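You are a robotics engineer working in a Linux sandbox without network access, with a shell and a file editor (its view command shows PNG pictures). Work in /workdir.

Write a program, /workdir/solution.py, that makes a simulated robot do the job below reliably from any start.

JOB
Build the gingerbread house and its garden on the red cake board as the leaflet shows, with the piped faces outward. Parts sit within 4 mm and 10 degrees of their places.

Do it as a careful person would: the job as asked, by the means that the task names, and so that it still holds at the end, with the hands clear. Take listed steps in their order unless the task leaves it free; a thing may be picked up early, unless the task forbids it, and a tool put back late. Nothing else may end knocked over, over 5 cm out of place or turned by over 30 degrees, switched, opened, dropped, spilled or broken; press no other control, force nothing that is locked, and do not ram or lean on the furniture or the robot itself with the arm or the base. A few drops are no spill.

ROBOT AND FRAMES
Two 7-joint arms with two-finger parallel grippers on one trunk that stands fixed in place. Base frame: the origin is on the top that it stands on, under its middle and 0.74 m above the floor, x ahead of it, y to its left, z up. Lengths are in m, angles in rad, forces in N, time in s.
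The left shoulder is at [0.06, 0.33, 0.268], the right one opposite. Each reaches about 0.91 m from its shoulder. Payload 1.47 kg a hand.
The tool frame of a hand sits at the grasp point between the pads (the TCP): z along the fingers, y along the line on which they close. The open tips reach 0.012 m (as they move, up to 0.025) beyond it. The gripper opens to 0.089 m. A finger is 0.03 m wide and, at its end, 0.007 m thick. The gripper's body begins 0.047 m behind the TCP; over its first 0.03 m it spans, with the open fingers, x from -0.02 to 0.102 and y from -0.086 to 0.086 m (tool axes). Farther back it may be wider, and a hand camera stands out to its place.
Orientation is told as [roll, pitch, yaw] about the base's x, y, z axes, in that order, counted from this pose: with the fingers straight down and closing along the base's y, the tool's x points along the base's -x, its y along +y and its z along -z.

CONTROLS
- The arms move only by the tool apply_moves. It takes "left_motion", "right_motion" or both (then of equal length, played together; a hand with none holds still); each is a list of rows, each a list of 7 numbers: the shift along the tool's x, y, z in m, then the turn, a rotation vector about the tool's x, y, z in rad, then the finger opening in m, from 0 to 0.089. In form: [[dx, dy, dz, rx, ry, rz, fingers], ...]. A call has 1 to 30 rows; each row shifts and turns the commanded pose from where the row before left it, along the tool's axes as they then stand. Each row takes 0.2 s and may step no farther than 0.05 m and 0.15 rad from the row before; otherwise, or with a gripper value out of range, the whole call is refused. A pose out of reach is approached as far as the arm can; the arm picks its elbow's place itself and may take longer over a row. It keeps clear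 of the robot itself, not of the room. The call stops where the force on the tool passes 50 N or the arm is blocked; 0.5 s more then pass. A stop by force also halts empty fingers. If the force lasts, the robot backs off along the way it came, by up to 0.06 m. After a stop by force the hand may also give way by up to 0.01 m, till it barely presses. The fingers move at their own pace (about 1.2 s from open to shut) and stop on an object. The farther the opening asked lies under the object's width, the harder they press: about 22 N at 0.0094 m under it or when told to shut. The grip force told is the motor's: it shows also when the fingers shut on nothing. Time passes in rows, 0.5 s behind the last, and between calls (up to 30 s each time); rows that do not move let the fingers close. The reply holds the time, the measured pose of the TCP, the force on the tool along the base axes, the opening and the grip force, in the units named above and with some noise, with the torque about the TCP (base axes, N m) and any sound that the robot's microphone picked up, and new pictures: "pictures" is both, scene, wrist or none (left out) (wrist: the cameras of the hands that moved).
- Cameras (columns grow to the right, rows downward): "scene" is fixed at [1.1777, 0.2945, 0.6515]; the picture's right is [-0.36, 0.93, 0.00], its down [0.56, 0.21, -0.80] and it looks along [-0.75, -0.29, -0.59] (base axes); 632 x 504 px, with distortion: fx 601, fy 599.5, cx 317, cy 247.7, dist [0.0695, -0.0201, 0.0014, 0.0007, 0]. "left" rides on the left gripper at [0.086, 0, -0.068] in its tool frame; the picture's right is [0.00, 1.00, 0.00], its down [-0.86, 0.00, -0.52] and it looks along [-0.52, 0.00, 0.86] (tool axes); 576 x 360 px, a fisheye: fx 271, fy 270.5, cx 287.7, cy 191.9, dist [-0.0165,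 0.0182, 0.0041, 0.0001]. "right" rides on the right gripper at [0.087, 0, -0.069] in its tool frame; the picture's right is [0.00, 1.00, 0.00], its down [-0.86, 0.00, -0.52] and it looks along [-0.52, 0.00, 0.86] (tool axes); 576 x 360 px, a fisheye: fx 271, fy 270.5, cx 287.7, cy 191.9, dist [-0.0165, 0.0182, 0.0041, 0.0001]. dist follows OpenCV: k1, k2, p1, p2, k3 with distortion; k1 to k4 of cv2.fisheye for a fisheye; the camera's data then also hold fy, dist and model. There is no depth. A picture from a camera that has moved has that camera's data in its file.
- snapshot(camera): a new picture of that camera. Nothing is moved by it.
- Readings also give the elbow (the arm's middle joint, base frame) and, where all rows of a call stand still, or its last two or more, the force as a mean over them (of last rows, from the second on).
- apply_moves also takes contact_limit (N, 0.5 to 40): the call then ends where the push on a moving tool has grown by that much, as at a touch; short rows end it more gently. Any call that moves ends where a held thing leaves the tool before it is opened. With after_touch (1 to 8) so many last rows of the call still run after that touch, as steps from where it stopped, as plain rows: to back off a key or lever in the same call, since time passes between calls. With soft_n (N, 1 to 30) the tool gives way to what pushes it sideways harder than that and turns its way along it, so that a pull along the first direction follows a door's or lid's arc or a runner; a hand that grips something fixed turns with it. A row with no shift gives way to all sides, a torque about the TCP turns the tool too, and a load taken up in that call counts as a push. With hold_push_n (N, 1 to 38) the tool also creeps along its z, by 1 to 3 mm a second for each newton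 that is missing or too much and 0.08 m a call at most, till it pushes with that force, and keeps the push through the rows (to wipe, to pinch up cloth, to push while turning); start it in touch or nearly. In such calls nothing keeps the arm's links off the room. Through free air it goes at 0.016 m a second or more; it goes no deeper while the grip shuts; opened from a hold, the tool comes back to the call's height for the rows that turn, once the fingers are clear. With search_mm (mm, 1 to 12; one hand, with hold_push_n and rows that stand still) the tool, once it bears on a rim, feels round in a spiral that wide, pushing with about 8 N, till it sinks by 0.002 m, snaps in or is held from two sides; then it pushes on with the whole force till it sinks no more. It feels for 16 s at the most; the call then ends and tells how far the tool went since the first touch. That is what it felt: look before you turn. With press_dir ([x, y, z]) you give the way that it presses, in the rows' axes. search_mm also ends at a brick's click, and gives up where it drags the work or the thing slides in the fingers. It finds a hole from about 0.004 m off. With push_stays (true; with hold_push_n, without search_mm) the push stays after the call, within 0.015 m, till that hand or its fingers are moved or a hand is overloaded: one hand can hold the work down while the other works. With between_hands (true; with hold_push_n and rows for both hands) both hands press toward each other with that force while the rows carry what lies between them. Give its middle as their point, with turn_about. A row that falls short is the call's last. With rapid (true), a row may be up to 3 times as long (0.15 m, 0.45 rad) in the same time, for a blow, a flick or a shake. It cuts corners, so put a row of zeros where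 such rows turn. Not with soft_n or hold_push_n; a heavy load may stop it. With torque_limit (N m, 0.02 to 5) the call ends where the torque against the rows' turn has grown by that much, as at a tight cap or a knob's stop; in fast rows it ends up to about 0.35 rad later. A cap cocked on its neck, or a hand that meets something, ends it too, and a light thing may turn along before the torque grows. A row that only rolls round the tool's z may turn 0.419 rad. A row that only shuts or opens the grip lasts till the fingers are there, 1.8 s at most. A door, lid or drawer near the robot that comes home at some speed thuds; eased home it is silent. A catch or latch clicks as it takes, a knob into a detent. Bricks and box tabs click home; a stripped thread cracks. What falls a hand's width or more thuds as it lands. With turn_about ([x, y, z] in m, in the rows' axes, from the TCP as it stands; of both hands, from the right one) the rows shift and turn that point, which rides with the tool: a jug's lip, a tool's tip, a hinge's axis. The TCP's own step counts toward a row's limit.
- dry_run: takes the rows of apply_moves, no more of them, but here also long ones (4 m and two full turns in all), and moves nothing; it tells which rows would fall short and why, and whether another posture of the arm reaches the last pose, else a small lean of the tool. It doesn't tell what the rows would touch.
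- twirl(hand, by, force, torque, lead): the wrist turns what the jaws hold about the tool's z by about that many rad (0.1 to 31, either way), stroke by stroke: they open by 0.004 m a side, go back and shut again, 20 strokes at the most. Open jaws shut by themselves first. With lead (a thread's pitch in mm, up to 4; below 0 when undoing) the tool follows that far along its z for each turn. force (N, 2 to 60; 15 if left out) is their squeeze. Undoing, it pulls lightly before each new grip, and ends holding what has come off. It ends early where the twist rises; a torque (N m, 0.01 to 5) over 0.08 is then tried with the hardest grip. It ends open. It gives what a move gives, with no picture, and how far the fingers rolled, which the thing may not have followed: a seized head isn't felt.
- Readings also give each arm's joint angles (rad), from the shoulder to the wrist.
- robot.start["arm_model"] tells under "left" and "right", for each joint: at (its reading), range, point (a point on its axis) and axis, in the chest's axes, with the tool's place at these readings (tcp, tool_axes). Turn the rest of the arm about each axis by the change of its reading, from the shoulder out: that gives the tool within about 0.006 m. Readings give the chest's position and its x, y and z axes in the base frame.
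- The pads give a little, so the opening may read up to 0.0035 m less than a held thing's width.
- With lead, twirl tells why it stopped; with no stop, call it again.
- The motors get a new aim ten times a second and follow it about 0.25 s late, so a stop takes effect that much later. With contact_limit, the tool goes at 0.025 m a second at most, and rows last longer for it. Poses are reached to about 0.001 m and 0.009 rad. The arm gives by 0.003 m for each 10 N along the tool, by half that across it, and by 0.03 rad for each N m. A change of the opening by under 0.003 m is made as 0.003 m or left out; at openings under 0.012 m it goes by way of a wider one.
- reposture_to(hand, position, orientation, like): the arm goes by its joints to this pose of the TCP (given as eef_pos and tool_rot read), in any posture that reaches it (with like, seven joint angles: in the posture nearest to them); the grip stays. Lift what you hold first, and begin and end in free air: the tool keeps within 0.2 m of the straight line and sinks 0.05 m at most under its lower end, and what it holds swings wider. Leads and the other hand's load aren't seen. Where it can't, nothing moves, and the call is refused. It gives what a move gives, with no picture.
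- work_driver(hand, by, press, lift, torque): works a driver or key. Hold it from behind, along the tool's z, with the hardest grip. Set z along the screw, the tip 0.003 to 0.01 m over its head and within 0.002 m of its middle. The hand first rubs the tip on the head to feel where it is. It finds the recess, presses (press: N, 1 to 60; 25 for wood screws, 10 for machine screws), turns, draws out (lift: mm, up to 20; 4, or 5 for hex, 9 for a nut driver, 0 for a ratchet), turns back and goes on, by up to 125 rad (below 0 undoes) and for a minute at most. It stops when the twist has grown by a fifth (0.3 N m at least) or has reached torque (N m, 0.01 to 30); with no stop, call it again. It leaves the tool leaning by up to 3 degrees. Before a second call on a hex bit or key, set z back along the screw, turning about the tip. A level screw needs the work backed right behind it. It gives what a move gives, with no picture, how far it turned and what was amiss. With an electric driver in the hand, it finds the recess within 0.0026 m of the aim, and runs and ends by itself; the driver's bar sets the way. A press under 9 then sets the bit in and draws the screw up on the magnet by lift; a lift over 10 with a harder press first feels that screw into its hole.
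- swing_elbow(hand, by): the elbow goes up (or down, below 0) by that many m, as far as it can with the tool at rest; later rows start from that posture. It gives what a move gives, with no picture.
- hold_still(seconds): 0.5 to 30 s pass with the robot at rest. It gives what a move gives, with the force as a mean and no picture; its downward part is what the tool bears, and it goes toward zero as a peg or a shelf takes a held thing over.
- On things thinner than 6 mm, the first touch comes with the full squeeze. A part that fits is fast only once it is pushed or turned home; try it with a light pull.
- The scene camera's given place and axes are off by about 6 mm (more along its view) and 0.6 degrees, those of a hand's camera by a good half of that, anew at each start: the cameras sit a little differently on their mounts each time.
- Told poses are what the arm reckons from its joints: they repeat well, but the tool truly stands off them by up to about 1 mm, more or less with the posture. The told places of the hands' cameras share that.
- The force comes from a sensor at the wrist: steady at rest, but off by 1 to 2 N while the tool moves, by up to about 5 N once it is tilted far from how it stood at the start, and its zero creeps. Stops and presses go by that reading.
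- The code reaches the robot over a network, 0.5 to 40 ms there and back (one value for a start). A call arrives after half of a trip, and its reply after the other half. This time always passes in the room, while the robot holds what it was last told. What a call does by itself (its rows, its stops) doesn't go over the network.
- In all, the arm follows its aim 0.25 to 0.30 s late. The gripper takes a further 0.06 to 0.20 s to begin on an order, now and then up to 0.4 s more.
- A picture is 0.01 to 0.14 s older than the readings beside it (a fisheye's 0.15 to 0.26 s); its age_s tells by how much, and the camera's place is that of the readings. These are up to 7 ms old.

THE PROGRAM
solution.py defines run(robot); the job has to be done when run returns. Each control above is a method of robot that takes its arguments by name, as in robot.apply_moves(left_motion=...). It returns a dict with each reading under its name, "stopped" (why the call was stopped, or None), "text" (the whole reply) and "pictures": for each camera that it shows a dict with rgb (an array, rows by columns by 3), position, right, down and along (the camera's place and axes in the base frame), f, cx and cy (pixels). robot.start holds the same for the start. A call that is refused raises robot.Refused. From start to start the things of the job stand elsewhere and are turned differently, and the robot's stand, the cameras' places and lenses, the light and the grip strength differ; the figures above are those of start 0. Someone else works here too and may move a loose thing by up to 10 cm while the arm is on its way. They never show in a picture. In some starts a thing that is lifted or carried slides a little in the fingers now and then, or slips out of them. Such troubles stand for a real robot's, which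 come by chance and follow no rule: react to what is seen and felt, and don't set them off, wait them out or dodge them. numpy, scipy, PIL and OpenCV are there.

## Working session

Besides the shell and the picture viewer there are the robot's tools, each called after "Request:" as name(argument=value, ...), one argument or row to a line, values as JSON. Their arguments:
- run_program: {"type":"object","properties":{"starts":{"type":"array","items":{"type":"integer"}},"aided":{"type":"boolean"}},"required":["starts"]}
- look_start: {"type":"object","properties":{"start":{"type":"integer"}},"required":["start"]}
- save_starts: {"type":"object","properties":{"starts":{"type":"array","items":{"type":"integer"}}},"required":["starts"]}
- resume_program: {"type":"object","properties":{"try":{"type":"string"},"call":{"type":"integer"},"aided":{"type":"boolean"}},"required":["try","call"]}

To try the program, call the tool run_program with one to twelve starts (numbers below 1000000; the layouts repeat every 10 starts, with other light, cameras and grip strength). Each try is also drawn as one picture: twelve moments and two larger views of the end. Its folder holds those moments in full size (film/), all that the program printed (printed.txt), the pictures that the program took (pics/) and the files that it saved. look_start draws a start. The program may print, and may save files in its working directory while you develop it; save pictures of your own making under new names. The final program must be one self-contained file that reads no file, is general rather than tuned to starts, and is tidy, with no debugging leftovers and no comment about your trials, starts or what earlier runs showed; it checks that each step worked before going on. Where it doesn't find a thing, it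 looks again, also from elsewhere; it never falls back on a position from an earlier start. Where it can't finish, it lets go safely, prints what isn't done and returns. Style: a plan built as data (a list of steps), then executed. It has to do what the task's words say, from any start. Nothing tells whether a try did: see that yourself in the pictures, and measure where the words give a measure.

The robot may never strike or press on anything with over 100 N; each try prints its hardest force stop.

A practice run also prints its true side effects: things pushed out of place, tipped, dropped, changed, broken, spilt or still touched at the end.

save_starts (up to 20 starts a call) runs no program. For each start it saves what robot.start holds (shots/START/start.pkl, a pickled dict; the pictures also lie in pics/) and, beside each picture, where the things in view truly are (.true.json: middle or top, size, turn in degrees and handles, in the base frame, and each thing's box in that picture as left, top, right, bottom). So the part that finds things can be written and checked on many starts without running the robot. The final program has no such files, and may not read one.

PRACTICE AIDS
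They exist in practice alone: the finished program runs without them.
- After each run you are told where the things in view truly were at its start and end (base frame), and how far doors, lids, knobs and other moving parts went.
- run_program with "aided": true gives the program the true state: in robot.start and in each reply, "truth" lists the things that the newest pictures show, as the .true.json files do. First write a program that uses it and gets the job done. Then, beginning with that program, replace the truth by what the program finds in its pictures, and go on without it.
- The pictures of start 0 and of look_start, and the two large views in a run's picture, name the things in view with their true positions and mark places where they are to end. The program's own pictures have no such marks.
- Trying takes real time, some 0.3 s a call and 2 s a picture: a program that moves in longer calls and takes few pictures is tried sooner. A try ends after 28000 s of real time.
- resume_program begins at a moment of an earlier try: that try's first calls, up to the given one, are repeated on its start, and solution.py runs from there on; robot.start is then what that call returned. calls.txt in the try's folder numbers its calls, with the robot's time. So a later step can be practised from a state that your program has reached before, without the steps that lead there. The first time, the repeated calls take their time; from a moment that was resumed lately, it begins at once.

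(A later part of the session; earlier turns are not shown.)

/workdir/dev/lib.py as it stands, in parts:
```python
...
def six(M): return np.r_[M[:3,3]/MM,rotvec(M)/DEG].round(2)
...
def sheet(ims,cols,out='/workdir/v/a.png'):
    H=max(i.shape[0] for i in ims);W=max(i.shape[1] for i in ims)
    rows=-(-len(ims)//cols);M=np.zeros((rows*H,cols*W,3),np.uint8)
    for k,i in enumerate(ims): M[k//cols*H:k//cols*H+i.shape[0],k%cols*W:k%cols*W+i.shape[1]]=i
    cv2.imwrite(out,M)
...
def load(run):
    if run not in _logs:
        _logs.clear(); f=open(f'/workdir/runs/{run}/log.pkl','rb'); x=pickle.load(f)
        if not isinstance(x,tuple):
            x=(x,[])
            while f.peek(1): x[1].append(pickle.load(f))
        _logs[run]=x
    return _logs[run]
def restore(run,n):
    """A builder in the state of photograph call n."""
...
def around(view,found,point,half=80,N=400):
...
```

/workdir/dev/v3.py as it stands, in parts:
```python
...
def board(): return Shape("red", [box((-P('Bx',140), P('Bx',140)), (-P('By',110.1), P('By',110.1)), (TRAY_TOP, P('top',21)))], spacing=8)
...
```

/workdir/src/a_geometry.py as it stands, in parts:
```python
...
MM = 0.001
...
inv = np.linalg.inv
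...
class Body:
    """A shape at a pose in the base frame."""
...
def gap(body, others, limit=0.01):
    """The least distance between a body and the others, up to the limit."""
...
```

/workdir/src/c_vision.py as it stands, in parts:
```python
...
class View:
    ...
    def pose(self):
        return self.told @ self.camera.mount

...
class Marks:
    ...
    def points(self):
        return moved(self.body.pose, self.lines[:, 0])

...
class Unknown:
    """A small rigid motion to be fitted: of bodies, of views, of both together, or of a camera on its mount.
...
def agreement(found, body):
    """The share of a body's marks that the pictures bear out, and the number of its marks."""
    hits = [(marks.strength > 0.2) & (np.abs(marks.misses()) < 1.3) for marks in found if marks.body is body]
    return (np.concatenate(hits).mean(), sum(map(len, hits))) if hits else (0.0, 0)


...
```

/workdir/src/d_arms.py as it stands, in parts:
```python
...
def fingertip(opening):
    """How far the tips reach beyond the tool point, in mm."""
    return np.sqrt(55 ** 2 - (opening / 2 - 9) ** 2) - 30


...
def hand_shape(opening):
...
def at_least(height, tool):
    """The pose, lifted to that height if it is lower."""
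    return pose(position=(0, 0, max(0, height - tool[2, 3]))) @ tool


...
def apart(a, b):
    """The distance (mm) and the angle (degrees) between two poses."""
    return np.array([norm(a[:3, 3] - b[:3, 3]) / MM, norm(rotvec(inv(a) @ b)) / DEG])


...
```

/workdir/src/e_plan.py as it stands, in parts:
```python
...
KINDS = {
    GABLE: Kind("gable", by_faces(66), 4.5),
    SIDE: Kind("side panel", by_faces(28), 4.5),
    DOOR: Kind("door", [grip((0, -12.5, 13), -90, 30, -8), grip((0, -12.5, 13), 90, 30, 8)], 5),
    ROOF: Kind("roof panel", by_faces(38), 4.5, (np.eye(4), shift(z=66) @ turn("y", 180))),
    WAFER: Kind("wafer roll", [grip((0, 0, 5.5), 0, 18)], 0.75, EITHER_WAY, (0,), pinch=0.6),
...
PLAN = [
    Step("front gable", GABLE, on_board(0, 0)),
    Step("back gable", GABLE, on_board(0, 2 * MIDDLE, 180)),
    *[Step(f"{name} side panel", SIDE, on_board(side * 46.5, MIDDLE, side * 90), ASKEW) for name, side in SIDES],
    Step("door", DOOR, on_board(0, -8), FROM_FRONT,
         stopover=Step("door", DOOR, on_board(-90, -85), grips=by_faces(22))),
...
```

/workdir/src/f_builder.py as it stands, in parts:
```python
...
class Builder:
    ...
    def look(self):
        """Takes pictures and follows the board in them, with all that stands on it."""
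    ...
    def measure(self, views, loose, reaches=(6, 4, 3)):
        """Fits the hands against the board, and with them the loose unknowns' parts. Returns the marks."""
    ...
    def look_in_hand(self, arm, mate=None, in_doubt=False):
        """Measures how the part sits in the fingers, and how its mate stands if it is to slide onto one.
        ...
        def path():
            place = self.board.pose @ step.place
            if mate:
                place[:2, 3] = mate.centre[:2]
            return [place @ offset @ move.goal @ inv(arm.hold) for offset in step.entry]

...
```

```bash
cd /workdir/dev && cat show.py lib.py; cat ../src/c_vision.py
```

```text
# show.py run:call[:part index] ... : refit as look_in_hand / look_at does and draw the marks
from lib import *
import lib
ims=[]; N=int(os.environ.get('N',400)); out='/workdir/v/a.png'
if os.path.exists(out): os.remove(out)
for arg in sys.argv[1:]:
    run,n,*k=arg.split(':'); b=restore(run,int(n)); F=[]; f0=lib.fit
    def spy(v,*a):
        r=f0(v,*a); F[:]=[v,r]; return r
    lib.fit=spy
    if k: part=b.parts[int(k[0])]; b.look_at(part)
    else:
        arm=[a for a in b.arms if a.load][0]; part=arm.load; h=arm.hold
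        try: b.look_in_hand(arm)
        except Hitch as e: print(e)
        print('hold change',six(arm.hold@inv(h)))
    lib.fit=f0
    print(six(inv(b.board.pose)@part.pose),['%.2f/%d'%agreement([m for m in F[1] if m.view is v],part) for v in F[0]])
    ims+=[around(v,[m for m in F[1] if m.body is part],part.centre,part.shape.radius/MM*1.25+8,N) for v in F[0]]
sheet(ims,3)
import glob,pickle,json,time,sys,os
os.environ['OMP_NUM_THREADS']='1';os.environ['OPENBLAS_NUM_THREADS']='1'
for f in sorted(glob.glob('/workdir/src/[a-y]_*.py')): exec(compile(open(f).read(),f,'exec'))
np.set_printoptions(precision=2,suppress=True,linewidth=170)
def six(M): return np.r_[M[:3,3]/MM,rotvec(M)/DEG].round(2)
def draw(view,found,sc=2,crop=None):
    im=cv2.resize(np.clip(view.raw,0,255).astype(np.uint8)[...,::-1],None,fx=sc,fy=sc,interpolation=cv2.INTER_CUBIC)
    for m in found:
        if m.view is not view: continue
        px=view.project(m.points); ms=m.misses()
        for p,q,s,e in zip(px,m.found,m.strength,ms):
            a=tuple(((p+.5)*sc-.5).round().astype(int).tolist());b=tuple(((q+.5)*sc-.5).round().astype(int).tolist())
            c=(0,255,0) if s>.2 and abs(e)<1.3 else (255,0,255) if s>.2 else (255,120,0)
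            cv2.circle(im,a,1,c,-1)
            if s>.2: cv2.line(im,a,b,c)
    if crop is not None: im=im[crop[1]*sc:crop[3]*sc,crop[0]*sc:crop[2]*sc]
    return im[::-1,::-1].copy() if view.fisheye else im
def sheet(ims,cols,out='/workdir/v/a.png'):
    H=max(i.shape[0] for i in ims);W=max(i.shape[1] for i in ims)
    rows=-(-len(ims)//cols);M=np.zeros((rows*H,cols*W,3),np.uint8)
    for k,i in enumerate(ims): M[k//cols*H:k//cols*H+i.shape[0],k%cols*W:k%cols*W+i.shape[1]]=i
    cv2.imwrite(out,M)
def truth_board(th):
    nom=np.array([[0,0],[-235,105],[235,105],[-235,40],[235,40],[-205,-25],[205,-25],[-340,40],[-305,-25],[-295,-90],[-200,-90],[305,-25],[295,-90],[200,-90],[0,-165],[-190,-155]])/1000
    tr=np.array([t['centre'][:2] for t in th]); a=(nom-nom.mean(0))@[1,1j]; b=(tr-tr.mean(0))@[1,1j]
    R=turn('z',np.angle((b*a.conj()).sum())/DEG)
    return pose(R[:3,:3],[*(tr.mean(0)-R[:2,:2]@nom.mean(0)),0])
class Replay:
    class Refused(Exception): pass
    def __init__(s,start,reply): s.start=start; s.reply=reply
    def apply_moves(s,**k): return s.reply
_logs={}
def load(run):
    if run not in _logs:
        _logs.clear(); f=open(f'/workdir/runs/{run}/log.pkl','rb'); x=pickle.load(f)
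        if not isinstance(x,tuple):
            x=(x,[])
            while f.peek(1): x[1].append(pickle.load(f))
        _logs[run]=x
    return _logs[run]
def restore(run,n):
    """A builder in the state of photograph call n."""
    start,log=load(run); c,a,r=log[n-1]; st=a['state']
    b=Builder(Replay({**start,**r},r))
    b.board.pose=b.guides.pose=st['board']; b.tray.pose=b.racks.pose=st['tray']
    for x in b.room: x.pose=st['tray']
    for p,q in zip(b.parts,st['poses']): p.pose=q
    for cam,m in zip([x.camera for x in b.arms]+[b.scene_camera],st['mounts']): cam.mount=m
    for arm,k in zip(b.arms,st['loads']):
        if k is not None: arm.load=b.parts[k]; arm.hold=inv(arm.tool)@arm.load.pose
    b.placed={s:b.parts[st['placed'][s.name]] for s in PLAN if s.name in st['placed']}
    return b
def around(view,found,point,half=80,N=400):
    c=view.project(point); h=half*MM*view.focal[0]/norm(point-view.pose[:3,3]); s=N/2/h*(-1 if view.fisheye else 1)
    A=np.array([[s,0,N/2-s*c[0]],[0,s,N/2-s*c[1]]])
    im=cv2.warpAffine(np.clip(view.raw,0,255).astype(np.uint8)[...,::-1].copy(),A,(N,N),flags=cv2.INTER_CUBIC)
    for m in found:
        if m.view is not view: continue
        for p,q,st,e in zip(view.project(m.points),m.found,m.strength,m.misses()):
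            a,b=(tuple((A@[*x,1]).round().astype(int).tolist()) for x in (p,q))
            col=(0,255,0) if st>.2 and abs(e)<1.3 else (255,0,255) if st>.2 else (255,120,0)
            cv2.circle(im,a,1,col,-1)
            if st>.2: cv2.line(im,a,b,col)
    return im


# ---------------------------------------------------------------- seeing

# Hue in degrees and how far a thing's hue may lie from it.
HUES = {"red": (-4, 14), "ginger": (22, 12), "wafer": (42, 14), "yellow": (45, 12),
        "green": (115, 40), "teal": (187, 35)}
EDGE_LOSS = 0.35  # pixels by which the blur eats into an outline
COARSEST = 2.2 * MM  # piping is lost where a pixel covers more of a face than this


def ramp(value, zero, one):
    return np.clip((value - zero) / (one - zero), 0, 1)


def likeness(rgb, colour):
    """How much each pixel looks like the colour, from 0 to 1."""
    red, green, blue = np.moveaxis(rgb, -1, 0)
    a, b, value = red - (green + blue) / 2, (green - blue) * 0.866, np.maximum(np.maximum(red, green), blue)
    saturation = np.hypot(a, b) / (value + 15)
    if colour == "white":
        return ramp(saturation, 0.5, 0.12) * ramp(value, 35, 65)
    if colour == "chocolate":
        return ramp(value, 110, 70) * ramp(a / (value + 15), 0, 0.15)
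    if colour == "purple":
        return ramp((blue - green) / (value + 15), 0.06, 0.2)
    hue, spread = HUES[colour]
    off = np.abs((np.arctan2(b, a) / DEG - hue + 180) % 360 - 180)
    return ramp(off, 1.4 * spread, 0.5 * spread) * ramp(saturation, 0.18, 0.38)


class Camera:
    """What is learnt about a camera: how it sits on its mount."""

    def __init__(self):
        self.mount = np.eye(4)


class View:
    """One picture, with the robot's bodies as they stood when it was taken, for they hide things."""

    def __init__(self, picture, camera, robot):
        self.lens, self.camera, self.robot = picture, camera, robot
        u, _, vt = np.linalg.svd(np.array([picture["right"], picture["down"], picture["along"]]).T)
        self.told = pose(u @ vt, picture["position"])
        self.raw = np.asarray(picture["rgb"], np.float32)
        self.size = np.array(self.raw.shape[1::-1])
        self.focal = np.array([picture["f"], picture.get("fy", picture["f"])])
        self.middle = np.array([picture["cx"], picture["cy"]])
        self.fisheye = picture.get("model") == "fisheye"

    @property
    def pose(self):
        return self.told @ self.camera.mount

    def distort(self, ideal):
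        k = self.lens.get("dist", np.zeros(5))
        r2 = (ideal ** 2).sum(-1, keepdims=True)
        if self.fisheye:
            return ideal * (1 + r2 * (k[0] + r2 * (k[1] + r2 * (k[2] + r2 * k[3]))))
        r2, skew = np.minimum(r2, 2), np.array([k[3], k[2]])
        return ideal * (1 + r2 * (k[0] + r2 * (k[1] + r2 * k[4])) + 2 * (ideal @ skew)[..., None]) + r2 * skew

    def project(self, points):
        local = moved(inv(self.pose), points)
        if self.fisheye:
            aside = norm(local[..., :2], axis=-1, keepdims=True) + 1e-12
            ideal = local[..., :2] / aside * np.arctan2(aside, local[..., 2:])
        else:
            ideal = local[..., :2] / np.maximum(local[..., 2:], 1e-3)
        return self.distort(ideal) * self.focal + self.middle

    def rays(self, pixels):
        seen = (pixels - self.middle) / self.focal
        ideal = seen
        for _ in range(5):
            ideal = ideal + seen - self.distort(ideal)
        aside = norm(ideal, axis=-1, keepdims=True) + 1e-12
        ahead = aside / np.tan(aside) if self.fisheye else np.ones_like(aside)
        return unit(np.concatenate([ideal, ahead], -1)) @ self.pose[:3, :3].T

    def inside(self, pixels, margin=3):
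        framed = ((pixels > margin) & (pixels < self.size - 1 - margin)).all(-1)
        return framed & (norm((pixels - self.middle) / self.focal, axis=-1) < 1.05)

    def cast(self, bodies, pixels):
        return cast(bodies + self.robot, self.pose[:3, 3], self.rays(pixels))

    def colours(self, pixels):
        spots = [pixels[..., 1], pixels[..., 0]]
        return np.stack([map_coordinates(self.raw[..., c], spots, order=1, mode="nearest") for c in range(3)], -1)

    def on_level(self, pixels, height):
        origin, rays = self.pose[:3, 3], self.rays(pixels)
        return origin + rays * (height - origin[2]) / np.minimum(rays[..., 2:], -1e-3)


class Marks:
    """The points of a body's outline and piping that a view should show."""

    def __init__(self, view, body, scene):
        self.view, self.body = view, body
        shape, eye = body.shape, moved(inv(body.pose), view.pose[:3, 3])
        facing = np.einsum("nj,nfj->nf", unit(eye - shape.edges[:, 0]), shape.edges[:, 2:])
        outline = shape.edges[facing[:, 0] * facing[:, 1] < 0, :2]
        sight = eye - shape.piping[:, 0]
        squareness = unit(sight)[:, 1] * np.sign(shape.piping[:, 0, 1])
        piping = shape.piping[squareness > np.maximum(0.25, norm(sight, axis=1) / view.focal[0] / COARSEST)]
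        self.lines = np.concatenate([outline, piping])
        self.piped = np.arange(len(self.lines)) >= len(outline)
        self.keep(view.inside(self.in_picture()[0]))
        pixels, normals = self.in_picture()
        bodies = [body] + [other for other in scene if other is not body]
        (ahead, depth_ahead), (behind, depth_behind) = (view.cast(bodies, pixels + s * normals) for s in (1, -1))
        self.lines[ahead == 0, 1] *= -1  # the normals now point out of the body
        beyond = np.where(ahead == 0, behind, ahead)
        unlike = np.array([{other.shape.colour, shape.colour} not in ({shape.colour}, {"ginger", "wafer"})
                           for other in bodies + view.robot] + [True])
        distance = norm(self.lines[:, 0] - eye, axis=1)
        free = np.where(ahead == 0, depth_behind, depth_ahead) > distance * (1 - 4 / view.focal[0])
        edge = ((ahead == 0) != (behind == 0)) & unlike[beyond] & free
        self.keep(np.where(self.piped, (ahead == 0) & (behind == 0), edge))

    def keep(self, chosen):
        self.lines, self.piped = self.lines[chosen], self.piped[chosen]

    @property
    def points(self):
        return moved(self.body.pose, self.lines[:, 0])

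    def in_picture(self):
        pixels = self.view.project(self.points)
        along = self.view.project(moved(self.body.pose, self.lines[:, 0] + 1e-4 * self.lines[:, 1])) - pixels
        return pixels, unit(along)[:, ::-1] * (1, -1)

    def search(self, reach):
        """Looks across each mark, so many pixels either way, for its edge or line of icing."""
        pixels, self.normals = self.in_picture()
        steps = np.arange(-2 * reach - 6, 2 * reach + 7) / 2
        spots = pixels[:, None] + steps[:, None] * self.normals[:, None]
        along = 0.6 * self.normals[:, None, ::-1] * (1, -1)
        rgb = (self.view.colours(spots + along) + self.view.colours(spots - along)) / 2

        def at(profile, offset):
            return profile[:, 6 + offset:profile.shape[1] - 6 + offset]

        like, pale = likeness(rgb, self.body.shape.colour), rgb.min(-1)
        if self.body.shape is WAFER:  # its lit side may be burnt out to white
            like = np.maximum(like, ramp(rgb[..., 0], 215, 245))
        leaving = (np.max([at(like, k) for k in (-2, -4, -6)], axis=0) - (at(like, 3) + at(like, 6)) / 2).clip(0)
        change = norm(at(rgb, 1) - at(rgb, -1) + at(rgb, 2) - at(rgb, -2), axis=-1)
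        ridge = (at(pale, 0) - np.maximum(at(pale, -5), at(pale, 5))) / (at(pale, 0) + 10)
        strength = np.where(self.piped[:, None], ramp(ridge, 0.02, 0.25), leaving)
        peak = np.where(self.piped[:, None], at(pale, -1) + at(pale, 0) + at(pale, 1), change)
        crest = (peak[:, 1:-1] >= peak[:, :-2]) & (peak[:, 1:-1] > peak[:, 2:])
        offsets = steps[7:-7]
        strength = strength[:, 1:-1] * crest
        best = np.argmax(strength * np.sqrt(peak[:, 1:-1]) * np.exp(-(offsets / reach) ** 2), axis=1)
        rows = np.arange(len(best))
        before, top, after = (peak[rows, best + k] for k in range(3))
        offset = offsets[best] + ((after - before) / (4 * np.abs(2 * top - before - after) + 1e-6)).clip(-0.3, 0.3)
        self.found = pixels + (offset + EDGE_LOSS * ~self.piped)[:, None] * self.normals
        self.strength = ramp(strength[rows, best], 0.15, 0.6)

    def misses(self):
        """How far each mark lies from what was found, in pixels."""
        return ((self.view.project(self.points) - self.found) * self.normals).sum(1)

    def slopes(self):
        """How the misses grow as the marks move in the room."""
        pixels = self.view.project(self.points[:, None] + 1e-5 * np.eye(4, 3))
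        return np.einsum("nkj,nj->nk", pixels[:, :3] - pixels[:, 3:], self.normals) / 1e-5


class Unknown:
    """A small rigid motion to be fitted: of bodies, of views, of both together, or of a camera on its mount.

    The spreads (mm along and degrees about the frame's axes) tell how large it may well be."""

    def __init__(self, frame, mm, degrees, bodies=(), views=(), camera=None):
        self.frame, self.bodies, self.views, self.camera = frame, bodies, views, camera
        self.spread = np.r_[np.ones(3) * mm * MM, np.ones(3) * degrees * DEG] + 1e-9
        self.total = np.zeros(6)

    def columns(self, marks, slopes):
        sign = (marks.body in self.bodies) - (marks.view in self.views or marks.view.camera is self.camera)
        if not sign:
            return np.zeros((len(slopes), 6))
        frame = marks.view.pose if self.camera else self.frame
        local = slopes @ frame[:3, :3]
        return sign * np.hstack([local, np.cross(moved(inv(frame), marks.points), local)])

    def advance(self, step):
        self.total += step
        if self.camera:
            self.camera.mount = self.camera.mount @ twist(step)
            return
        motion = self.frame @ twist(step) @ inv(self.frame)
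        self.frame = motion @ self.frame
        for body in self.bodies:
            body.pose = motion @ body.pose
        for view in self.views:
            view.told = motion @ view.told


def fit(views, bodies, scene, unknowns, reaches):
    """Adjusts the unknowns till the bodies' marks lie on the pictures' edges. Returns the marks."""
    prior = np.concatenate([unknown.spread for unknown in unknowns]) ** -2.0
    for reach in reaches:
        found = [Marks(view, body, scene) for view in views for body in bodies]
        found = [marks for marks in found if len(marks.lines)]
        for marks in found:
            marks.search(reach)
        for tolerance in (reach, reach / 2, reach / 3, reach / 4):
            normal = np.diag(prior)
            pull = prior * np.concatenate([unknown.total for unknown in unknowns])
            for marks in found:
                misses, slopes = marks.misses(), marks.slopes()
                jacobian = np.hstack([unknown.columns(marks, slopes) for unknown in unknowns])
                weights = marks.strength / (1 + (misses / tolerance) ** 2)
                normal += jacobian.T @ (jacobian * weights[:, None])
                pull += jacobian.T @ (misses * weights)
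            for unknown, step in zip(unknowns, -np.linalg.solve(normal, pull).reshape(-1, 6)):
                unknown.advance(step)
    return found


def agreement(found, body):
    """The share of a body's marks that the pictures bear out, and the number of its marks."""
    hits = [(marks.strength > 0.2) & (np.abs(marks.misses()) < 1.3) for marks in found if marks.body is body]
    return (np.concatenate(hits).mean(), sum(map(len, hits))) if hits else (0.0, 0)


def board_guess(views, headings):
    """The board's rough pose: its pattern is sought in a map, as from above, of what looks red and what teal."""
    cell, half = 4, 200

    def grid(xs, ys):
        return np.stack(np.broadcast_arrays(xs, ys[:, None], BOARD_TOP + 2), -1) * MM

    table = grid(np.arange(-100, 1100, cell), np.arange(-700, 700, cell))
    redness = np.zeros(table.shape[:2], np.float32)
    for view in views:
        pixels = view.project(table)
        rgb = view.colours(pixels)
        redness += (likeness(rgb, "red") - likeness(rgb, "teal")) * view.inside(pixels)
    spots = grid(*[np.arange(-half, half + 1, cell)] * 2)
    outside = (np.abs(spots) - BOARD.high)[..., :2].max(-1)
    iced = GUIDES.distance(spots.reshape(-1, 3), 2 * MM).reshape(outside.shape) < MM
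    pattern = (2 * (outside < 0) - (outside < 20 * MM) - 3 * iced).astype(np.float32)
    matches = []
    for heading in headings:
        turned = cv2.warpAffine(pattern, cv2.getRotationMatrix2D((half / cell,) * 2, -float(heading), 1), pattern.shape)
        _, score, _, (column, row) = cv2.minMaxLoc(cv2.matchTemplate(redness, turned, cv2.TM_CCORR))
        matches.append((score, shift(*table[row, column, :2] / MM + half) @ turn("z", heading)))
    return max(matches, key=lambda match: match[0])[1]


def silhouette(view, body):
    mask = np.zeros(view.size[::-1], np.uint8)
    for piece in body.shape.pieces:
        corners = view.project(moved(body.pose, piece)).clip(-999, 1999) * 8
        cv2.fillConvexPoly(mask, cv2.convexHull(corners.astype(np.int32)), 1, shift=3)
    return mask


def stray_patches(view, part, others):
    """The largest patches of the part's colour, on the tray or near where it was, that no other thing accounts for."""
    mask = likeness(cv2.GaussianBlur(view.raw, (0, 0), 1), part.shape.colour) > 0.5
    pixels = np.argwhere(mask)[:, ::-1]
    expected = np.array([body.shape for body in others + view.robot] + [None])[view.cast(others, pixels)[0]]
    near = norm((view.on_level(pixels, 0) - part.centre)[:, :2], axis=1) < 0.2
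    known = np.zeros(mask.shape, np.uint8)
    known[mask] = ~(np.isin(expected, [TRAY, RACKS, BOARD, GUIDES]) | near & (expected == TABLE))
    stray = (mask & (cv2.dilate(known, np.ones((5, 5))) == 0)).astype(np.uint8)
    stray = cv2.morphologyEx(cv2.morphologyEx(stray, cv2.MORPH_OPEN, np.ones((3, 3))), cv2.MORPH_CLOSE, np.ones((7, 7)))
    _, labels, stats, _ = cv2.connectedComponentsWithStats(stray)
    return [labels == k for k in 1 + np.argsort(-stats[1:, cv2.CC_STAT_AREA])[:3] if stats[k, cv2.CC_STAT_AREA] > 30]


def landed(body, scene):
    """The body's pose once it is moved up or down till it rests on the table, the tray or the board."""
    high = moved(shift(z=300), body.points[::3])
    origin = body.centre + (0, 0, 100)
    _, depth = cast([other for other in scene if other.shape in (TABLE, TRAY, BOARD)], origin, unit(high - origin))
    fall = min((depth - norm(high - origin, axis=1)).min(), high[:, 2].min())
    return shift(z=300 - fall / MM) @ body.pose


def resting_poses(view, patch, shape, tilts, others):
    """The few ways for a shape to rest that match the patch best."""
    middle, scored = np.argwhere(patch).mean(0)[::-1], []
    for tilt in tilts:
        body = Body(shape, turn("x", tilt))
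        for _ in range(3):
            body.pose = pose(position=view.on_level(middle, body.centre[2]) - body.centre) @ body.pose
            body.pose = landed(body, others)
        for heading in range(0, 360, 15):
            guess = Body(shape, about(body.centre, turn("z", heading)) @ body.pose)
            moments = cv2.moments(silhouette(view, guess))
            drawn = np.array([moments["m10"], moments["m01"]]) / max(moments["m00"], 1)
            guess.pose[:3, 3] += view.on_level(middle, body.centre[2]) - view.on_level(drawn, body.centre[2])
            mask = silhouette(view, guess) > 0
            scored.append((np.count_nonzero(mask & patch) / np.count_nonzero(mask | patch), guess.pose))
    return [guess for overlap, guess in sorted(scored, key=lambda item: -item[0])[:6] if overlap > 0.3]


def locate(views, part, tilts, scene):
    """Looks for a part where it was last and straight below, else anywhere about the tray, and puts it
    where the pictures bear it out best. Tells how well they do."""
    def trial(guess):
        part.pose = guess
        loose = Unknown(pose(position=part.centre), (5, 5, 1), (2, 2, 8), [part])
        share, count = agreement(fit(views, [part], scene, [loose], (10, 6, 3)), part)
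        return (share - 0.4) * np.sqrt(count), share * (count > 15), part.pose

    others, last_seen = [body for body in scene if body is not part], Body(part.shape, part.pose)
    results = [trial(last_seen.pose), trial(landed(last_seen, others))]
    if not any(score > 2 and share > 0.7 for score, share, _ in results):
        results += [trial(guess) for view in views for patch in stray_patches(view, last_seen, others)
                    for guess in resting_poses(view, patch, part.shape, tilts, others)]
    _, share, part.pose = max(results, key=lambda result: result[0])
    return share
```

```bash
cd /workdir && cat src/a_geometry.py src/b_kit.py
```

```text
"""Builds the gingerbread house and its garden on the cake board, in the leaflet's order.

Every thing is modelled as convex pieces. The same models are fitted to the pictures to find
where things are, and checked against the hands to choose grasps and paths.
"""
from contextlib import suppress
from dataclasses import dataclass
from functools import lru_cache
from itertools import product

import cv2
import numpy as np
from scipy.ndimage import map_coordinates
from scipy.spatial import ConvexHull
from scipy.spatial.distance import cdist
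from scipy.spatial.transform import Rotation

MM = 0.001
DEG = np.pi / 180
inv = np.linalg.inv
norm = np.linalg.norm


# ---------------------------------------------------------------- poses and solids

def pose(rotation=np.eye(3), position=(0, 0, 0)):
    matrix = np.eye(4)
    matrix[:3, :3] = rotation
    matrix[:3, 3] = position
    return matrix


def shift(x=0.0, y=0.0, z=0.0):
    """A translation, given in millimetres."""
    return pose(position=np.array([x, y, z]) * MM)


def turn(axis, degrees):
    return twist(np.r_[0, 0, 0, np.eye(3)["xyz".index(axis)] * degrees * DEG])


def twist(vector):
    """The pose with this translation and rotation vector."""
    return pose(cv2.Rodrigues(np.array(vector[3:6], float))[0], vector[:3])


def rotvec(matrix):
    return Rotation.from_matrix(matrix[:3, :3]).as_rotvec()


def moved(matrix, points):
    return np.asarray(points) @ matrix[:3, :3].T + matrix[:3, 3]


def unit(vectors):
    return vectors / (norm(vectors, axis=-1, keepdims=True) + 1e-12)


def about(point, matrix):
    """The same motion, carried out about the given point."""
    return pose(position=point) @ matrix @ pose(position=-np.asarray(point))


def pointing(start, end):
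    """A pose at the start with its z toward the end."""
    return twist(np.r_[start, np.pi * unit(unit(end - start) + (0, 0, 1))])


def box(xs, ys, zs):
    return np.array(list(product(xs, ys, zs)), float)


def along_segment(a, b, spacing):
    count = max(1, int(round(norm(b - a) / spacing)))
    return a + np.outer((np.arange(count) + 0.5) / count, b - a)


class Shape:
    """A solid of convex pieces (corner lists in mm), with lines of piping on it."""

    def __init__(self, colour, pieces, piping=(), spacing=3.0):
        self.colour = colour
        self.pieces = pieces = [np.array(piece, float) * MM for piece in pieces]
        self.corners = np.vstack(pieces)
        self.low, self.high = self.corners.min(0), self.corners.max(0)
        self.centre = (self.low + self.high) / 2
        self.radius = norm(self.corners - self.centre, axis=1).max()
        self.middles = np.array([(p.min(0) + p.max(0)) / 2 for p in pieces])
        self.radii = np.array([norm(p - m, axis=1).max() for p, m in zip(pieces, self.middles)])
        faces, edges = [], []
        for piece in pieces:
            hull = ConvexHull(piece)
            faces.append(np.unique(hull.equations.round(7), axis=0))
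            for face, neighbours in enumerate(hull.neighbors):
                for corner, other in enumerate(neighbours):
                    normals = hull.equations[[face, other], :3]
                    if other > face and normals[0] @ normals[1] < 0.9999:
                        a, b = piece[np.delete(hull.simplices[face], corner)]
                        edges += [(p, unit(b - a), *normals) for p in along_segment(a, b, spacing * MM)]
        most = max(map(len, faces))
        self.planes = np.array([np.resize(planes, (most, 4)) for planes in faces])
        self.edges = np.array(edges)  # point, tangent and the two faces' normals
        self.points = np.vstack([self.corners, self.edges[:, 0]])
        strokes = [(a, b) for line in piping for a, b in zip(line[:-1] * MM, line[1:] * MM)]
        self.piping = np.array([(p, unit(b - a)) for a, b in strokes
                                for p in along_segment(a, b, 4 * MM)]).reshape(-1, 2, 3)

    def cast(self, origin, rays):
        """How far each unit ray goes until it meets the solid."""
        depth = np.full(len(rays), np.inf)
        offsets = self.middles - origin
        ray, piece = np.nonzero((offsets ** 2).sum(1) - (rays @ offsets.T) ** 2 < self.radii ** 2)
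        slope = np.einsum("pkj,pj->pk", self.planes[piece, :, :3], rays[ray]) + 1e-15
        reach = -(self.planes @ np.r_[origin, 1])[piece] / slope
        enter = np.where(slope < 0, reach, -np.inf).max(1)
        hit = (enter > 0) & (enter < np.where(slope > 0, reach, np.inf).min(1))
        np.minimum.at(depth, ray[hit], enter[hit])
        return depth

    def distance(self, points, limit):
        """Each point's distance from the solid (negative inside), up to the limit."""
        result = np.full(len(points), limit)
        near = np.nonzero(((points > self.low - limit) & (points < self.high + limit)).all(1))[0]
        point, piece = np.nonzero(norm(points[near, None] - self.middles, axis=2) < self.radii + limit)
        planes = self.planes[piece]
        height = np.einsum("pkj,pj->pk", planes[..., :3], points[near[point]]) + planes[..., 3]
        np.minimum.at(result, near[point], height.max(1))
        return result


@dataclass(eq=False)
class Body:
    """A shape at a pose in the base frame."""
    shape: Shape
    pose: np.ndarray

    @property
    def centre(self):
        return moved(self.pose, self.shape.centre)

    @property
    def points(self):
        return moved(self.pose, self.shape.points)


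def gap(body, others, limit=0.01):
    """The least distance between a body and the others, up to the limit."""
    least = limit
    for other in others:
        if norm(body.centre - other.centre) < body.shape.radius + other.shape.radius + limit:
            relative = inv(other.pose) @ body.pose
            least = min(least, other.shape.distance(moved(relative, body.shape.points), limit).min(),
                        body.shape.distance(moved(inv(relative), other.shape.points), limit).min())
    return least


def cast(bodies, origin, rays):
    """The index of the body that each ray meets first (-1 for none), and how far off."""
    depth, index = np.full(len(rays), np.inf), np.full(len(rays), -1)
    for number, body in enumerate(bodies):
        offset = body.centre - origin
        near = np.nonzero(offset @ offset - (rays @ offset) ** 2 < body.shape.radius ** 2)[0]
        if len(near):
            reach = body.shape.cast(moved(inv(body.pose), origin), rays[near] @ body.pose[:3, :3])
            closer = reach < depth[near]
            depth[near[closer]], index[near[closer]] = reach[closer], number
    return index, depth


# ---------------------------------------------------------------- the kit (millimetres)
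# Board frame: origin on the table under the board's middle, x along it, y toward its back.
# Part frame: origin in the middle of the foot, x along a biscuit, its piped face toward -y.

TRAY_TOP, BOARD_TOP, HALF_THICK, ROOF_PITCH = 10, 22, 3.5, 35
MIDDLE = 42.4  # y of the house's middle; its front gable stands at y = 0


def mirrored(points):
    return [(-x, z) for x, z in points]


def pair(points):
    return [points, mirrored(points)]


def symmetric(half):
    return half + mirrored(half)[::-1]


def arc(z, radius, start, stop):
    return [(radius * np.cos(a), z + radius * np.sin(a)) for a in np.arange(start, stop + 1, 30) * DEG]


def window(left, right, low, high):
    return [(left, low), (right, low), (right, high), (left, high), (left, low)]


def biscuit(colour, outlines, lines, piped_faces=(-1,)):
    pieces = [[(x, y, z) for x, z in outline for y in (-HALF_THICK, HALF_THICK)] for outline in outlines]
    piping = [np.array([(x, face * (HALF_THICK + 0.4), z) for x, z in line])
              for line in lines for face in piped_faces]
    return Shape(colour, pieces, piping)


def lathed(profile):
    return [(r * np.cos(a), r * np.sin(a), z) for r, z in profile for a in np.arange(0, 360, 20) * DEG]


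def bead(x, y, length, heading=0, floor=BOARD_TOP):
    section = symmetric([(3, 0), (3, 5.5), (1.2, 8)])
    corners = [(end, across, z) for across, z in section for end in (-length / 2, length / 2)]
    return moved(turn("z", heading), corners) + (x, y, floor)


def slot(x, y, length, heading=0, floor=BOARD_TOP):
    dx, dy, _ = moved(turn("z", heading), (0, 6.9, 0))
    return [bead(x + side * dx, y + side * dy, length, heading, floor) for side in (-1, 1)]


def ring(x, y):
    section = [(13.7 + 3 * np.cos(a), 0, 2.4 + 3 * np.sin(a)) for a in np.arange(-45, 226, 45) * DEG]
    return [np.vstack([moved(turn("z", a + step), section) for step in (0, 22.5)]) + (x, y, BOARD_TOP)
            for a in np.arange(0, 360, 22.5)]


def icing_guides():
    pieces = [bead(0, 6.9, 80), bead(0, -15, 24), *slot(0, 2 * MIDDLE, 64)]
    for side in (-1, 1):
        pieces += [bead(side * 31.2, -6.9, 17.6), *slot(side * 46.5, MIDDLE, 48, 90), *slot(side * 90, -85, 48),
                   *slot(side * 82, MIDDLE, 16), *slot(side * 118, MIDDLE, 16),
                   *ring(side * 27, -48.2), *ring(side * 27, -88.2)]
        stops = [(53.4, 0), (53.4, 2 * MIDDLE), (18.4, -10), (68.6, MIDDLE), (131.4, MIDDLE),
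                 (56.6, -85), (123.4, -85)]
        pieces += [bead(side * x, y, 10, 90) for x, y in stops]
    return Shape("white", pieces, spacing=5)


def tree(outlines):
    chevrons = [[(7, 20), (14.5, 15), (22, 17)], [(7, 34), (12, 29), (17, 31)], [(7, 48.5), (9.7, 44), (12, 46)]]
    return biscuit("green", outlines, [line for chevron in chevrons for line in pair(chevron)], (-1, 1))


GABLE = biscuit("ginger",
                [symmetric([(50, 0), (50, 60), (0, 95)]),
                 *pair([(50, 43), (60.2, 44.6), (57.3, 54.9), (50, 60)]),
                 *pair([(60.2, 44.6), (68.4, 57), (61.9, 61.4), (57.3, 54.9)])],
                [arc(66, 10, 0, 360), *pair(window(25, 41, 20, 40))])
SIDE = biscuit("ginger", [window(-38, 38, 0, 52)],
               pair(window(8, 28, 16, 38)) + pair([(18, 18), (18, 36)]) + pair([(10, 27), (26, 27)]))
ROOF = biscuit("ginger", [window(-57.5, 57.5, 0, 66)],
               [[(-50 + 6.25 * k, z + sign * 9 * (k % 2 == 0)) for k in range(17)]
                for z in (15, 33, 51) for sign in (-1, 1)])
DOOR = biscuit("chocolate", [[(-15, 0), (15, 0)] + arc(31, 15, 0, 180)],
               [[(11, 8)] + arc(31, 11, 0, 180) + [(-11, 8)]])
POSTS = (-21.9, -7.3, 7.3, 21.9)
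FENCE = biscuit("ginger", [window(-30, 30, 0, 26.5)] + [[(x - 7.3, 26.5), (x + 7.3, 26.5), (x, 33.5)] for x in POSTS],
                [[(-27, 19), (27, 19)]] + [[(x, 11), (x, 28)] for x in POSTS], (-1, 1))
FORKED_TREE = tree([window(-4, 4, 0, 40), *pair([(4, 0), (28, 0), (28, 8), (8.8, 66), (5.5, 66), (4, 63)])])
POINTED_TREE = tree([symmetric([(4, 40.5), (4, 76.8), (1.5, 84)]),
                     *pair([(5.5, 0), (28, 0), (28, 8), (4, 76.8), (4, 3)])])
WAFER = Shape("wafer", [[(z, x, y + 9) for x, y, z in lathed([(9, -55), (9, 55)])]], spacing=5)
YELLOW_DROP, PURPLE_DROP = (Shape(colour, [lathed([(10, 0), (9.7, 14), (6, 21.5)])])
                            for colour in ("yellow", "purple"))
BOARD = Shape("red", [box((-140, 140), (-110, 110), (TRAY_TOP, BOARD_TOP))], spacing=8)
GUIDES = icing_guides()
TRAY = Shape("teal", [box((-386, 386), (-186, 149), (0, TRAY_TOP))], spacing=25)
TABLE = Shape("grey", [box((-480, 520), (-290, 300), (-30, 0))], spacing=100)
LEAFLET_TOP = (300, 290)  # y and z of its upper edge
LEAFLET = Shape("grey", [[(x, y, z) for x in (-280, 300) for y, z in ((165, 0), (400, 0), (400, 290), LEAFLET_TOP)]],
                spacing=30)

# How the kit is packed on its tray: shape, x, y and the length of its rack.
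PACKING = [(DOOR, -340, 40, 22), (WAFER, 0, -165, 0),
           (PURPLE_DROP, -250, -155, 0), (YELLOW_DROP, -190, -155, 0),
           (PURPLE_DROP, 190, -155, 0), (YELLOW_DROP, 250, -155, 0)]
PACKING += [(shape, side * x, y, rack) for side in (-1, 1) for shape, x, y, rack in (
    (GABLE, 235, 105, 80), (ROOF, 235, 40, 80), (SIDE, 205, -25, 54),
    (FORKED_TREE, 305, -25, 42), (POINTED_TREE, 295, -90, 42), (FENCE, 200, -90, 42))]
RACKS = Shape("teal", [piece for _, x, y, rack in PACKING if rack for piece in slot(x, y, rack, floor=TRAY_TOP)],
              spacing=10)
```

```bash
cd /workdir/dev && cat > show2.py <<'EOF'
# show2.py run:call ... : marks at the believed hold (no refit)
from lib import *
ims=[]; N=int(os.environ.get('N',400))
for arg in sys.argv[1:]:
    run,n=arg.split(':'); b=restore(run,int(n))
    arm=[a for a in b.arms if a.load][0]; part=arm.load
    views=b.look(); found=b.measure(views,[Unknown(part.pose,0.01,0.01,[part])])
    print(six(inv(b.board.pose)@part.pose),['%.2f/%d'%agreement([m for m in found if m.view is v],part) for v in views])
    ims+=[around(v,[m for m in found if m.body is part],part.centre,part.shape.radius/MM*1.25+16,N) for v in views]
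sheet(ims,3)
EOF
python show2.py 037_start167:478 037_start167:482 037_start167:484
```

```text
[ 27.52 -48.57  46.35   0.12  -0.15   0.23] ['0.70/27', '0.65/17', '0.00/0']
[ 27.26 -48.49  22.33  -0.1   -0.01  -0.15] ['0.57/21', '0.62/8', '0.00/0']
[ 27.41 -51.51  50.73   8.82  -0.01  -0.14] ['0.63/27', '0.44/16', '0.31/13']
```

View /workdir/v/a.png

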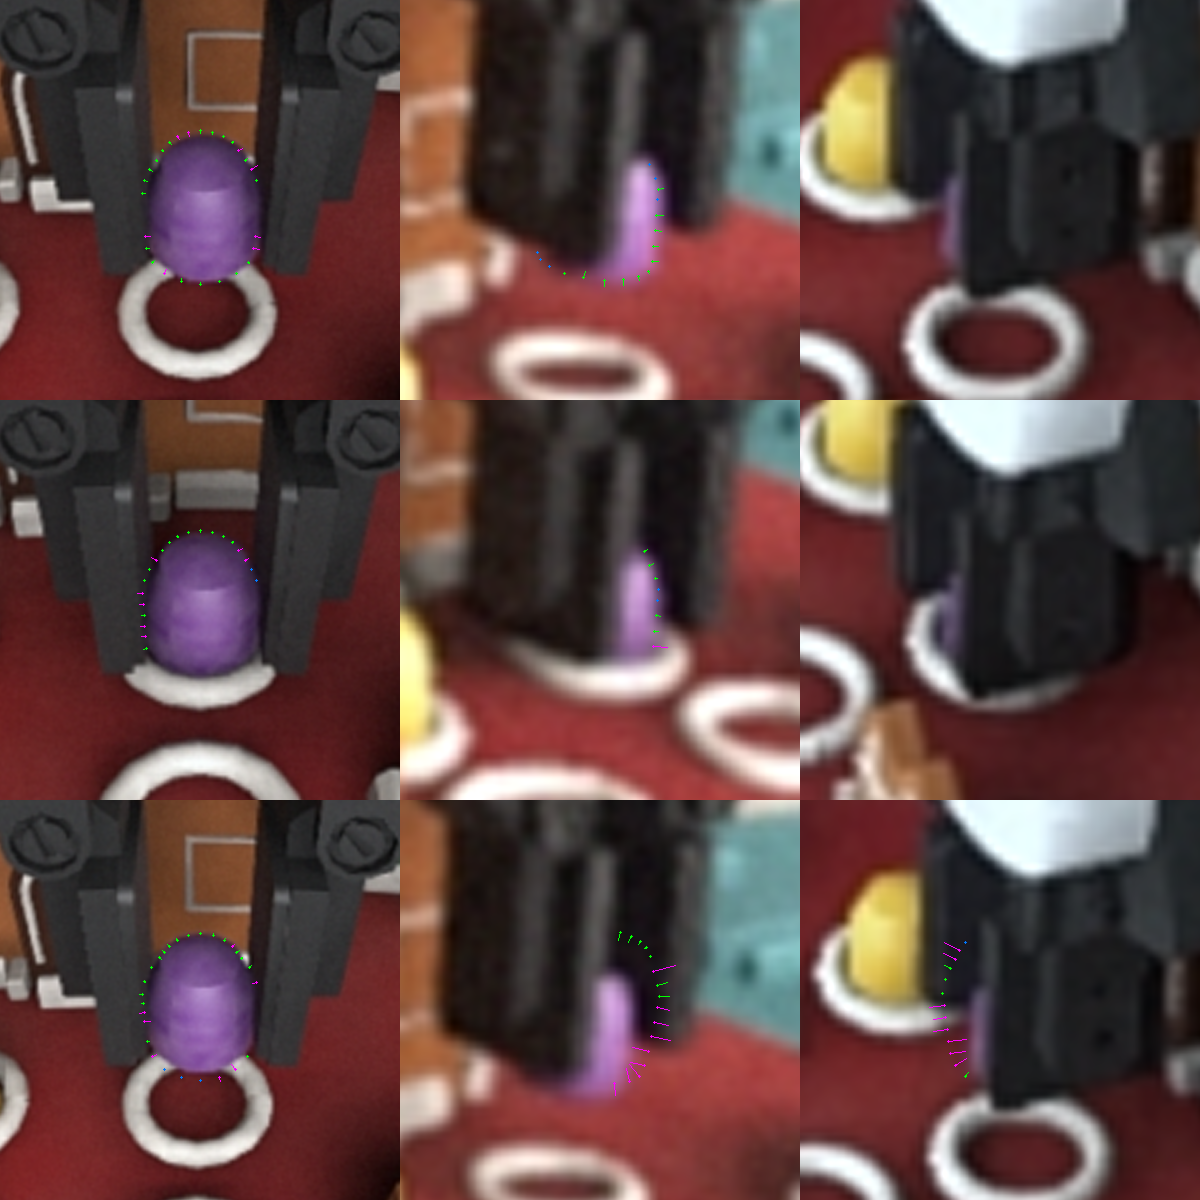

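```bash
cd /workdir/dev && cat > room.py <<'EOF'
from lib import *
import collections
R=collections.defaultdict(list)
steps=PLAN+[s.stopover for s in PLAN if s.stopover]
for d in sorted(sum((glob.glob(f'/workdir/runs/{p}*') for p in sys.argv[1:]),[])):
    run=os.path.basename(d)
    try: start,log=load(run)
    except Exception as e: print(run,'no log'); continue
    for n,(c,a,r) in enumerate(log,1):
        st=a.get('state')
        if not st or 'put' not in st['by'] or 'approach' in st['by']: continue
        b=restore(run,n); arm=[x for x in b.arms if x.load][0]; part=arm.load
        cands=[(apart(b.board.pose@s.place@o@g,part.pose).sum(),s,g) for s in steps if s.shape is part.shape for g in KINDS[part.shape].symmetries for o in s.entry]
        _,s,g=min(cands,key=lambda x:x[0]); mate=b.placed.get(s.onto)
        lowest=mate.points[:,2].max()+(fingertip(arm.width)+1.5)*MM if mate else 0
        entry=[at_least(lowest,b.board.pose@s.place@o@g@inv(arm.hold)) for o in s.entry]
        others=[p for p in b.placed.values() if p is not part]
        room=min(gap(Body(hand_shape(round(arm.width)),t),others,0.02) for t in entry)/MM
        R[s.name].append((round(room,1),run,n))
for k,v in R.items():
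    v.sort(); print(k,len(v),'median',v[len(v)//2][0],' '.join(f'{a}@{r[1:3]}/{r[9:]}:{n}' for a,r,n in v[:12 if 'back right' in k else 4]))
EOF
python room.py 033 034 037
```

```text
034_start127 no log
front gable 58 median 20.0 20.0@33/100:46 20.0@33/100:48 20.0@33/101:44 20.0@33/101:48
back gable 59 median 20.0 20.0@33/100:67 20.0@33/100:71 20.0@33/100:73 20.0@33/101:67
left side panel 58 median 11.6 10.7@33/116:91 10.8@33/116:88 10.8@37/132:85 10.9@37/132:88
right side panel 58 median 11.8 10.6@34/115:117 10.7@34/115:112 11.0@33/101:111 11.1@37/157:114
door 66 median 2.1 1.2@34/119:134 1.3@34/119:136 1.4@34/115:144 1.5@34/115:146
right roof panel 58 median 17.2 16.5@33/103:160 16.6@34/110:153 16.6@34/120:154 16.8@33/108:163
left roof panel 56 median 4.7 3.9@33/109:184 4.0@33/104:184 4.1@34/110:176 4.1@34/113:181
wafer roll on the ridge 56 median 2.5 1.8@37/131:216 1.9@33/101:232 1.9@33/117:241 2.0@33/101:234
left forked tree 56 median 11.8 10.8@37/131:252 10.9@34/113:253 10.9@34/126:290 10.9@37/131:254
right forked tree 56 median 16.7 11.4@33/102:355 11.4@33/102:357 11.7@33/107:304 11.7@33/107:306
left pointed tree 56 median 1.5 1.4@33/101:357 1.4@33/102:396 1.4@33/103:337 1.4@33/104:356
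right pointed tree 56 median 2.4 1.4@34/126:423 1.4@37/147:442 1.4@37/157:409 1.5@33/107:375
left fence 56 median 20.0 20.0@33/100:373 20.0@33/100:375 20.0@33/101:408 20.0@33/101:410
right fence 56 median 20.0 20.0@33/100:392 20.0@33/100:394 20.0@33/101:429 20.0@33/101:431
back left drop 56 median 7.9 6.7@37/132:475 6.8@37/132:479 7.1@33/100:412 7.1@33/100:414
back right drop 68 median 8.1 -28.7@37/167:509 -28.6@37/167:502 -24.7@37/167:493 -18.0@37/167:495 -17.9@37/167:500 -15.2@37/167:484 -2.1@37/167:560 5.2@37/131:472 5.2@37/131:474 5.5@33/101:469 5.5@33/101:471 5.7@34/113:462
front left drop 56 median 5.3 4.4@34/118:499 4.4@34/118:501 4.6@33/109:471 4.6@34/113:482
front right drop 56 median 3.7 3.1@33/108:513 3.1@34/119:549 3.1@37/131:516 3.2@33/108:515
```

```bash
cd /workdir/dev && ls ../runs | cut -c1-3 | sort | uniq -c | tail -15; ls ../runs/*/log.pkl | wc -l; cat > doubt.py <<'EOF'
from lib import *
import collections
R=collections.defaultdict(list)
for d in sorted(sum((glob.glob(f'/workdir/runs/{p}*') for p in sys.argv[1:]),[])):
    run=os.path.basename(d)
    try: start,log=load(run)
    except Exception as e: print(run,'no log'); continue
    for n,(c,a,r) in enumerate(log,1):
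        st=a.get('state')
        if not st or 'put' not in st['by'] or 'approach' in st['by']: continue
        if run=='037_start167' and n>482: continue
        b=restore(run,n); arm=[x for x in b.arms if x.load][0]; part=arm.load
        b.look_in_hand(arm); h=arm.hold
        b=restore(run,n); arm=[x for x in b.arms if x.load][0]; arm.hold=h
        b.look_in_hand(arm,in_doubt=True)
        e=apart(inv(h),inv(arm.hold))
        R[KINDS[part.shape].name].append((round(e[0],1),round(e[1]),run,n))
for k,v in R.items():
    v.sort(reverse=True); print(k,len(v),'>1.5:',sum(x[0]>1.5 for x in v),' '.join(f'{a}/{g}@{r[1:3]}/{r[9:]}:{n}' for a,g,r,n in v[:8] if a>1))
EOF
(python doubt.py 033 037_start13 > /tmp/d1.txt 2>&1 &  python doubt.py 034 037_start14 037_start15 037_start16 > /tmp/d2.txt 2>&1; wait); cat /tmp/d1.txt /tmp/d2.txt
```

```text
      4 026
      3 027
      8 028
      2 029
     10 030
      8 031
     12 032
     12 033
     12 034
      1 035
      1 036
      6 037
79
Still running in the background as job /tmp/bash_jobs.1000/c480255431b2 (pid 3721).
```

```bash
cat /tmp/d1.txt /tmp/d2.txt; df -h /workdir | tail -1
```

```text
gable 61 >1.5: 1 1.9/0@33/108:69 1.5/1@33/104:63 1.5/0@33/108:65 1.4/1@33/104:65
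side panel 60 >1.5: 2 2.8/3@33/104:109 1.8/2@37/131:90 1.4/0@37/137:113 1.4/0@33/116:88
door 32 >1.5: 0 
roof panel 58 >1.5: 3 2.7/0@33/101:160 2.3/0@33/101:162 2.2/1@37/132:179 1.4/0@33/100:184 1.3/0@33/108:188 1.1/0@37/132:181
wafer roll 28 >1.5: 0 
forked tree 56 >1.5: 0 1.3/1@33/101:302 1.2/2@33/107:306 1.2/0@33/101:300
pointed tree 56 >1.5: 2 2.1/0@33/100:322 1.9/1@33/108:355 1.3/1@37/132:392
fence 56 >1.5: 5 3.1/6@33/103:408 3.0/6@37/132:412 2.3/5@37/137:434 2.3/5@33/100:392 2.2/6@33/109:412 1.5/4@33/117:446 1.4/4@33/107:417 1.3/5@33/106:429
yellow drop 56 >1.5: 2 2.6/5@33/106:450 2.2/5@33/102:553 1.3/3@33/104:454
purple drop 56 >1.5: 4 3.1/0@33/108:495 3.0/0@37/132:519 2.9/0@33/103:470 2.0/1@33/108:493 1.1/2@33/101:489
034_start127 no log
gable 56 >1.5: 0 1.3/1@37/157:67 1.3/1@34/115:44 1.2/0@34/110:66
side panel 56 >1.5: 4 6.4/3@37/157:95 2.5/1@34/113:88 2.0/0@34/112:87 1.8/0@34/119:106 1.5/0@34/105:88
door 34 >1.5: 0 
roof panel 56 >1.5: 0 1.4/0@34/126:189 1.4/0@34/105:186 1.3/0@34/126:187 1.3/0@34/119:155 1.2/0@37/157:184
wafer roll 28 >1.5: 0 
forked tree 56 >1.5: 1 1.7/2@34/110:322 1.1/1@34/120:272
pointed tree 56 >1.5: 1 1.8/1@34/115:355 1.4/0@37/157:407 1.2/0@34/114:415 1.1/1@37/167:359
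fence 56 >1.5: 8 3.1/6@34/120:401 2.9/6@34/112:373 2.5/4@34/118:419 2.4/5@34/126:441 1.7/6@34/126:460 1.6/5@34/112:392 1.6/4@37/147:460 1.6/4@34/111:411
yellow drop 54 >1.5: 1 1.7/2@37/157:528
purple drop 54 >1.5: 4 2.6/2@34/113:482 2.3/0@34/126:547 2.1/1@34/111:453 1.7/0@34/119:509 1.2/1@34/119:511
/dev/vda        252G   22G   60G  27% /
```

```bash
cd /workdir/dev && W=220 ../lr 037_start157 86 99; python show2.py 037_start157:95 033_start103:408 037_start132:519
```

```text
86 l 3 [-204.9 -25.8 77.3] F [0.4 -0.1 -0.9] w 6.0 24.6 
87 l 16 [-45.8 41.4 185.2] F [0. -0.1 -0.8] w 6.0 24.9 
89 l 9 c3 [-46.4 42.4 144.9] F [0.2 -0.2 -0.3] w 6.0 24.6 
90 r 29 [-191.2 -194.1 151.6] F [0.1 -0.5 -0.2] w 88.8 0.0 
91 repos r 0 [-191.6 -194.1 151.3] F [-0.1 -0.5 0.1] w 88.8 0.0 
92 fit [0.1 0.6 0. -0. 0. 0.3] | white:0.86/462,0.92/513,0.97/712 side :0.37/57,0.78/91,1.00/50
92 wide [0.1 0.2 0.1 0. 0.3 0.1] 0.72/205
93 l 30 c4 [-45.9 42.1 81.5] F [0.1 -0.2 -0.5] w 6.0 24.7 
94 l 2 c4 [-46. 42.6 75.4] F [-0.2 -0.6 -0.6] w 6.0 24.6 
96 l 1 [-46.1 42.1 75.7] F [-0.2 -0.6 -0.5] w 12.0 0.1 
97 l 1 [-46.1 42.1 75.7] F [-0.2 -0.5 -0.4] w 12.0 0.1 
98 l 7 [-45.4 42.3 114.] F [0.4 -0.6 -0.] w 12.0 0.0 
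99 l 16 [249.9 49.6 170.] F [-0.2 -0.4 -0.3] w 88.8 0.1 
[-46.31  41.95  23.03   0.03  -0.16 -89.87] ['0.50/10', '0.29/7', '0.83/6']
[ 89.77 -85.04  46.29   0.08  -0.02   0.33] ['0.47/80', '0.85/13', '0.00/0']
[-27.64 -87.94  22.63   0.    -0.05  -0.02] ['0.42/12', '1.00/13', '0.00/0']
```

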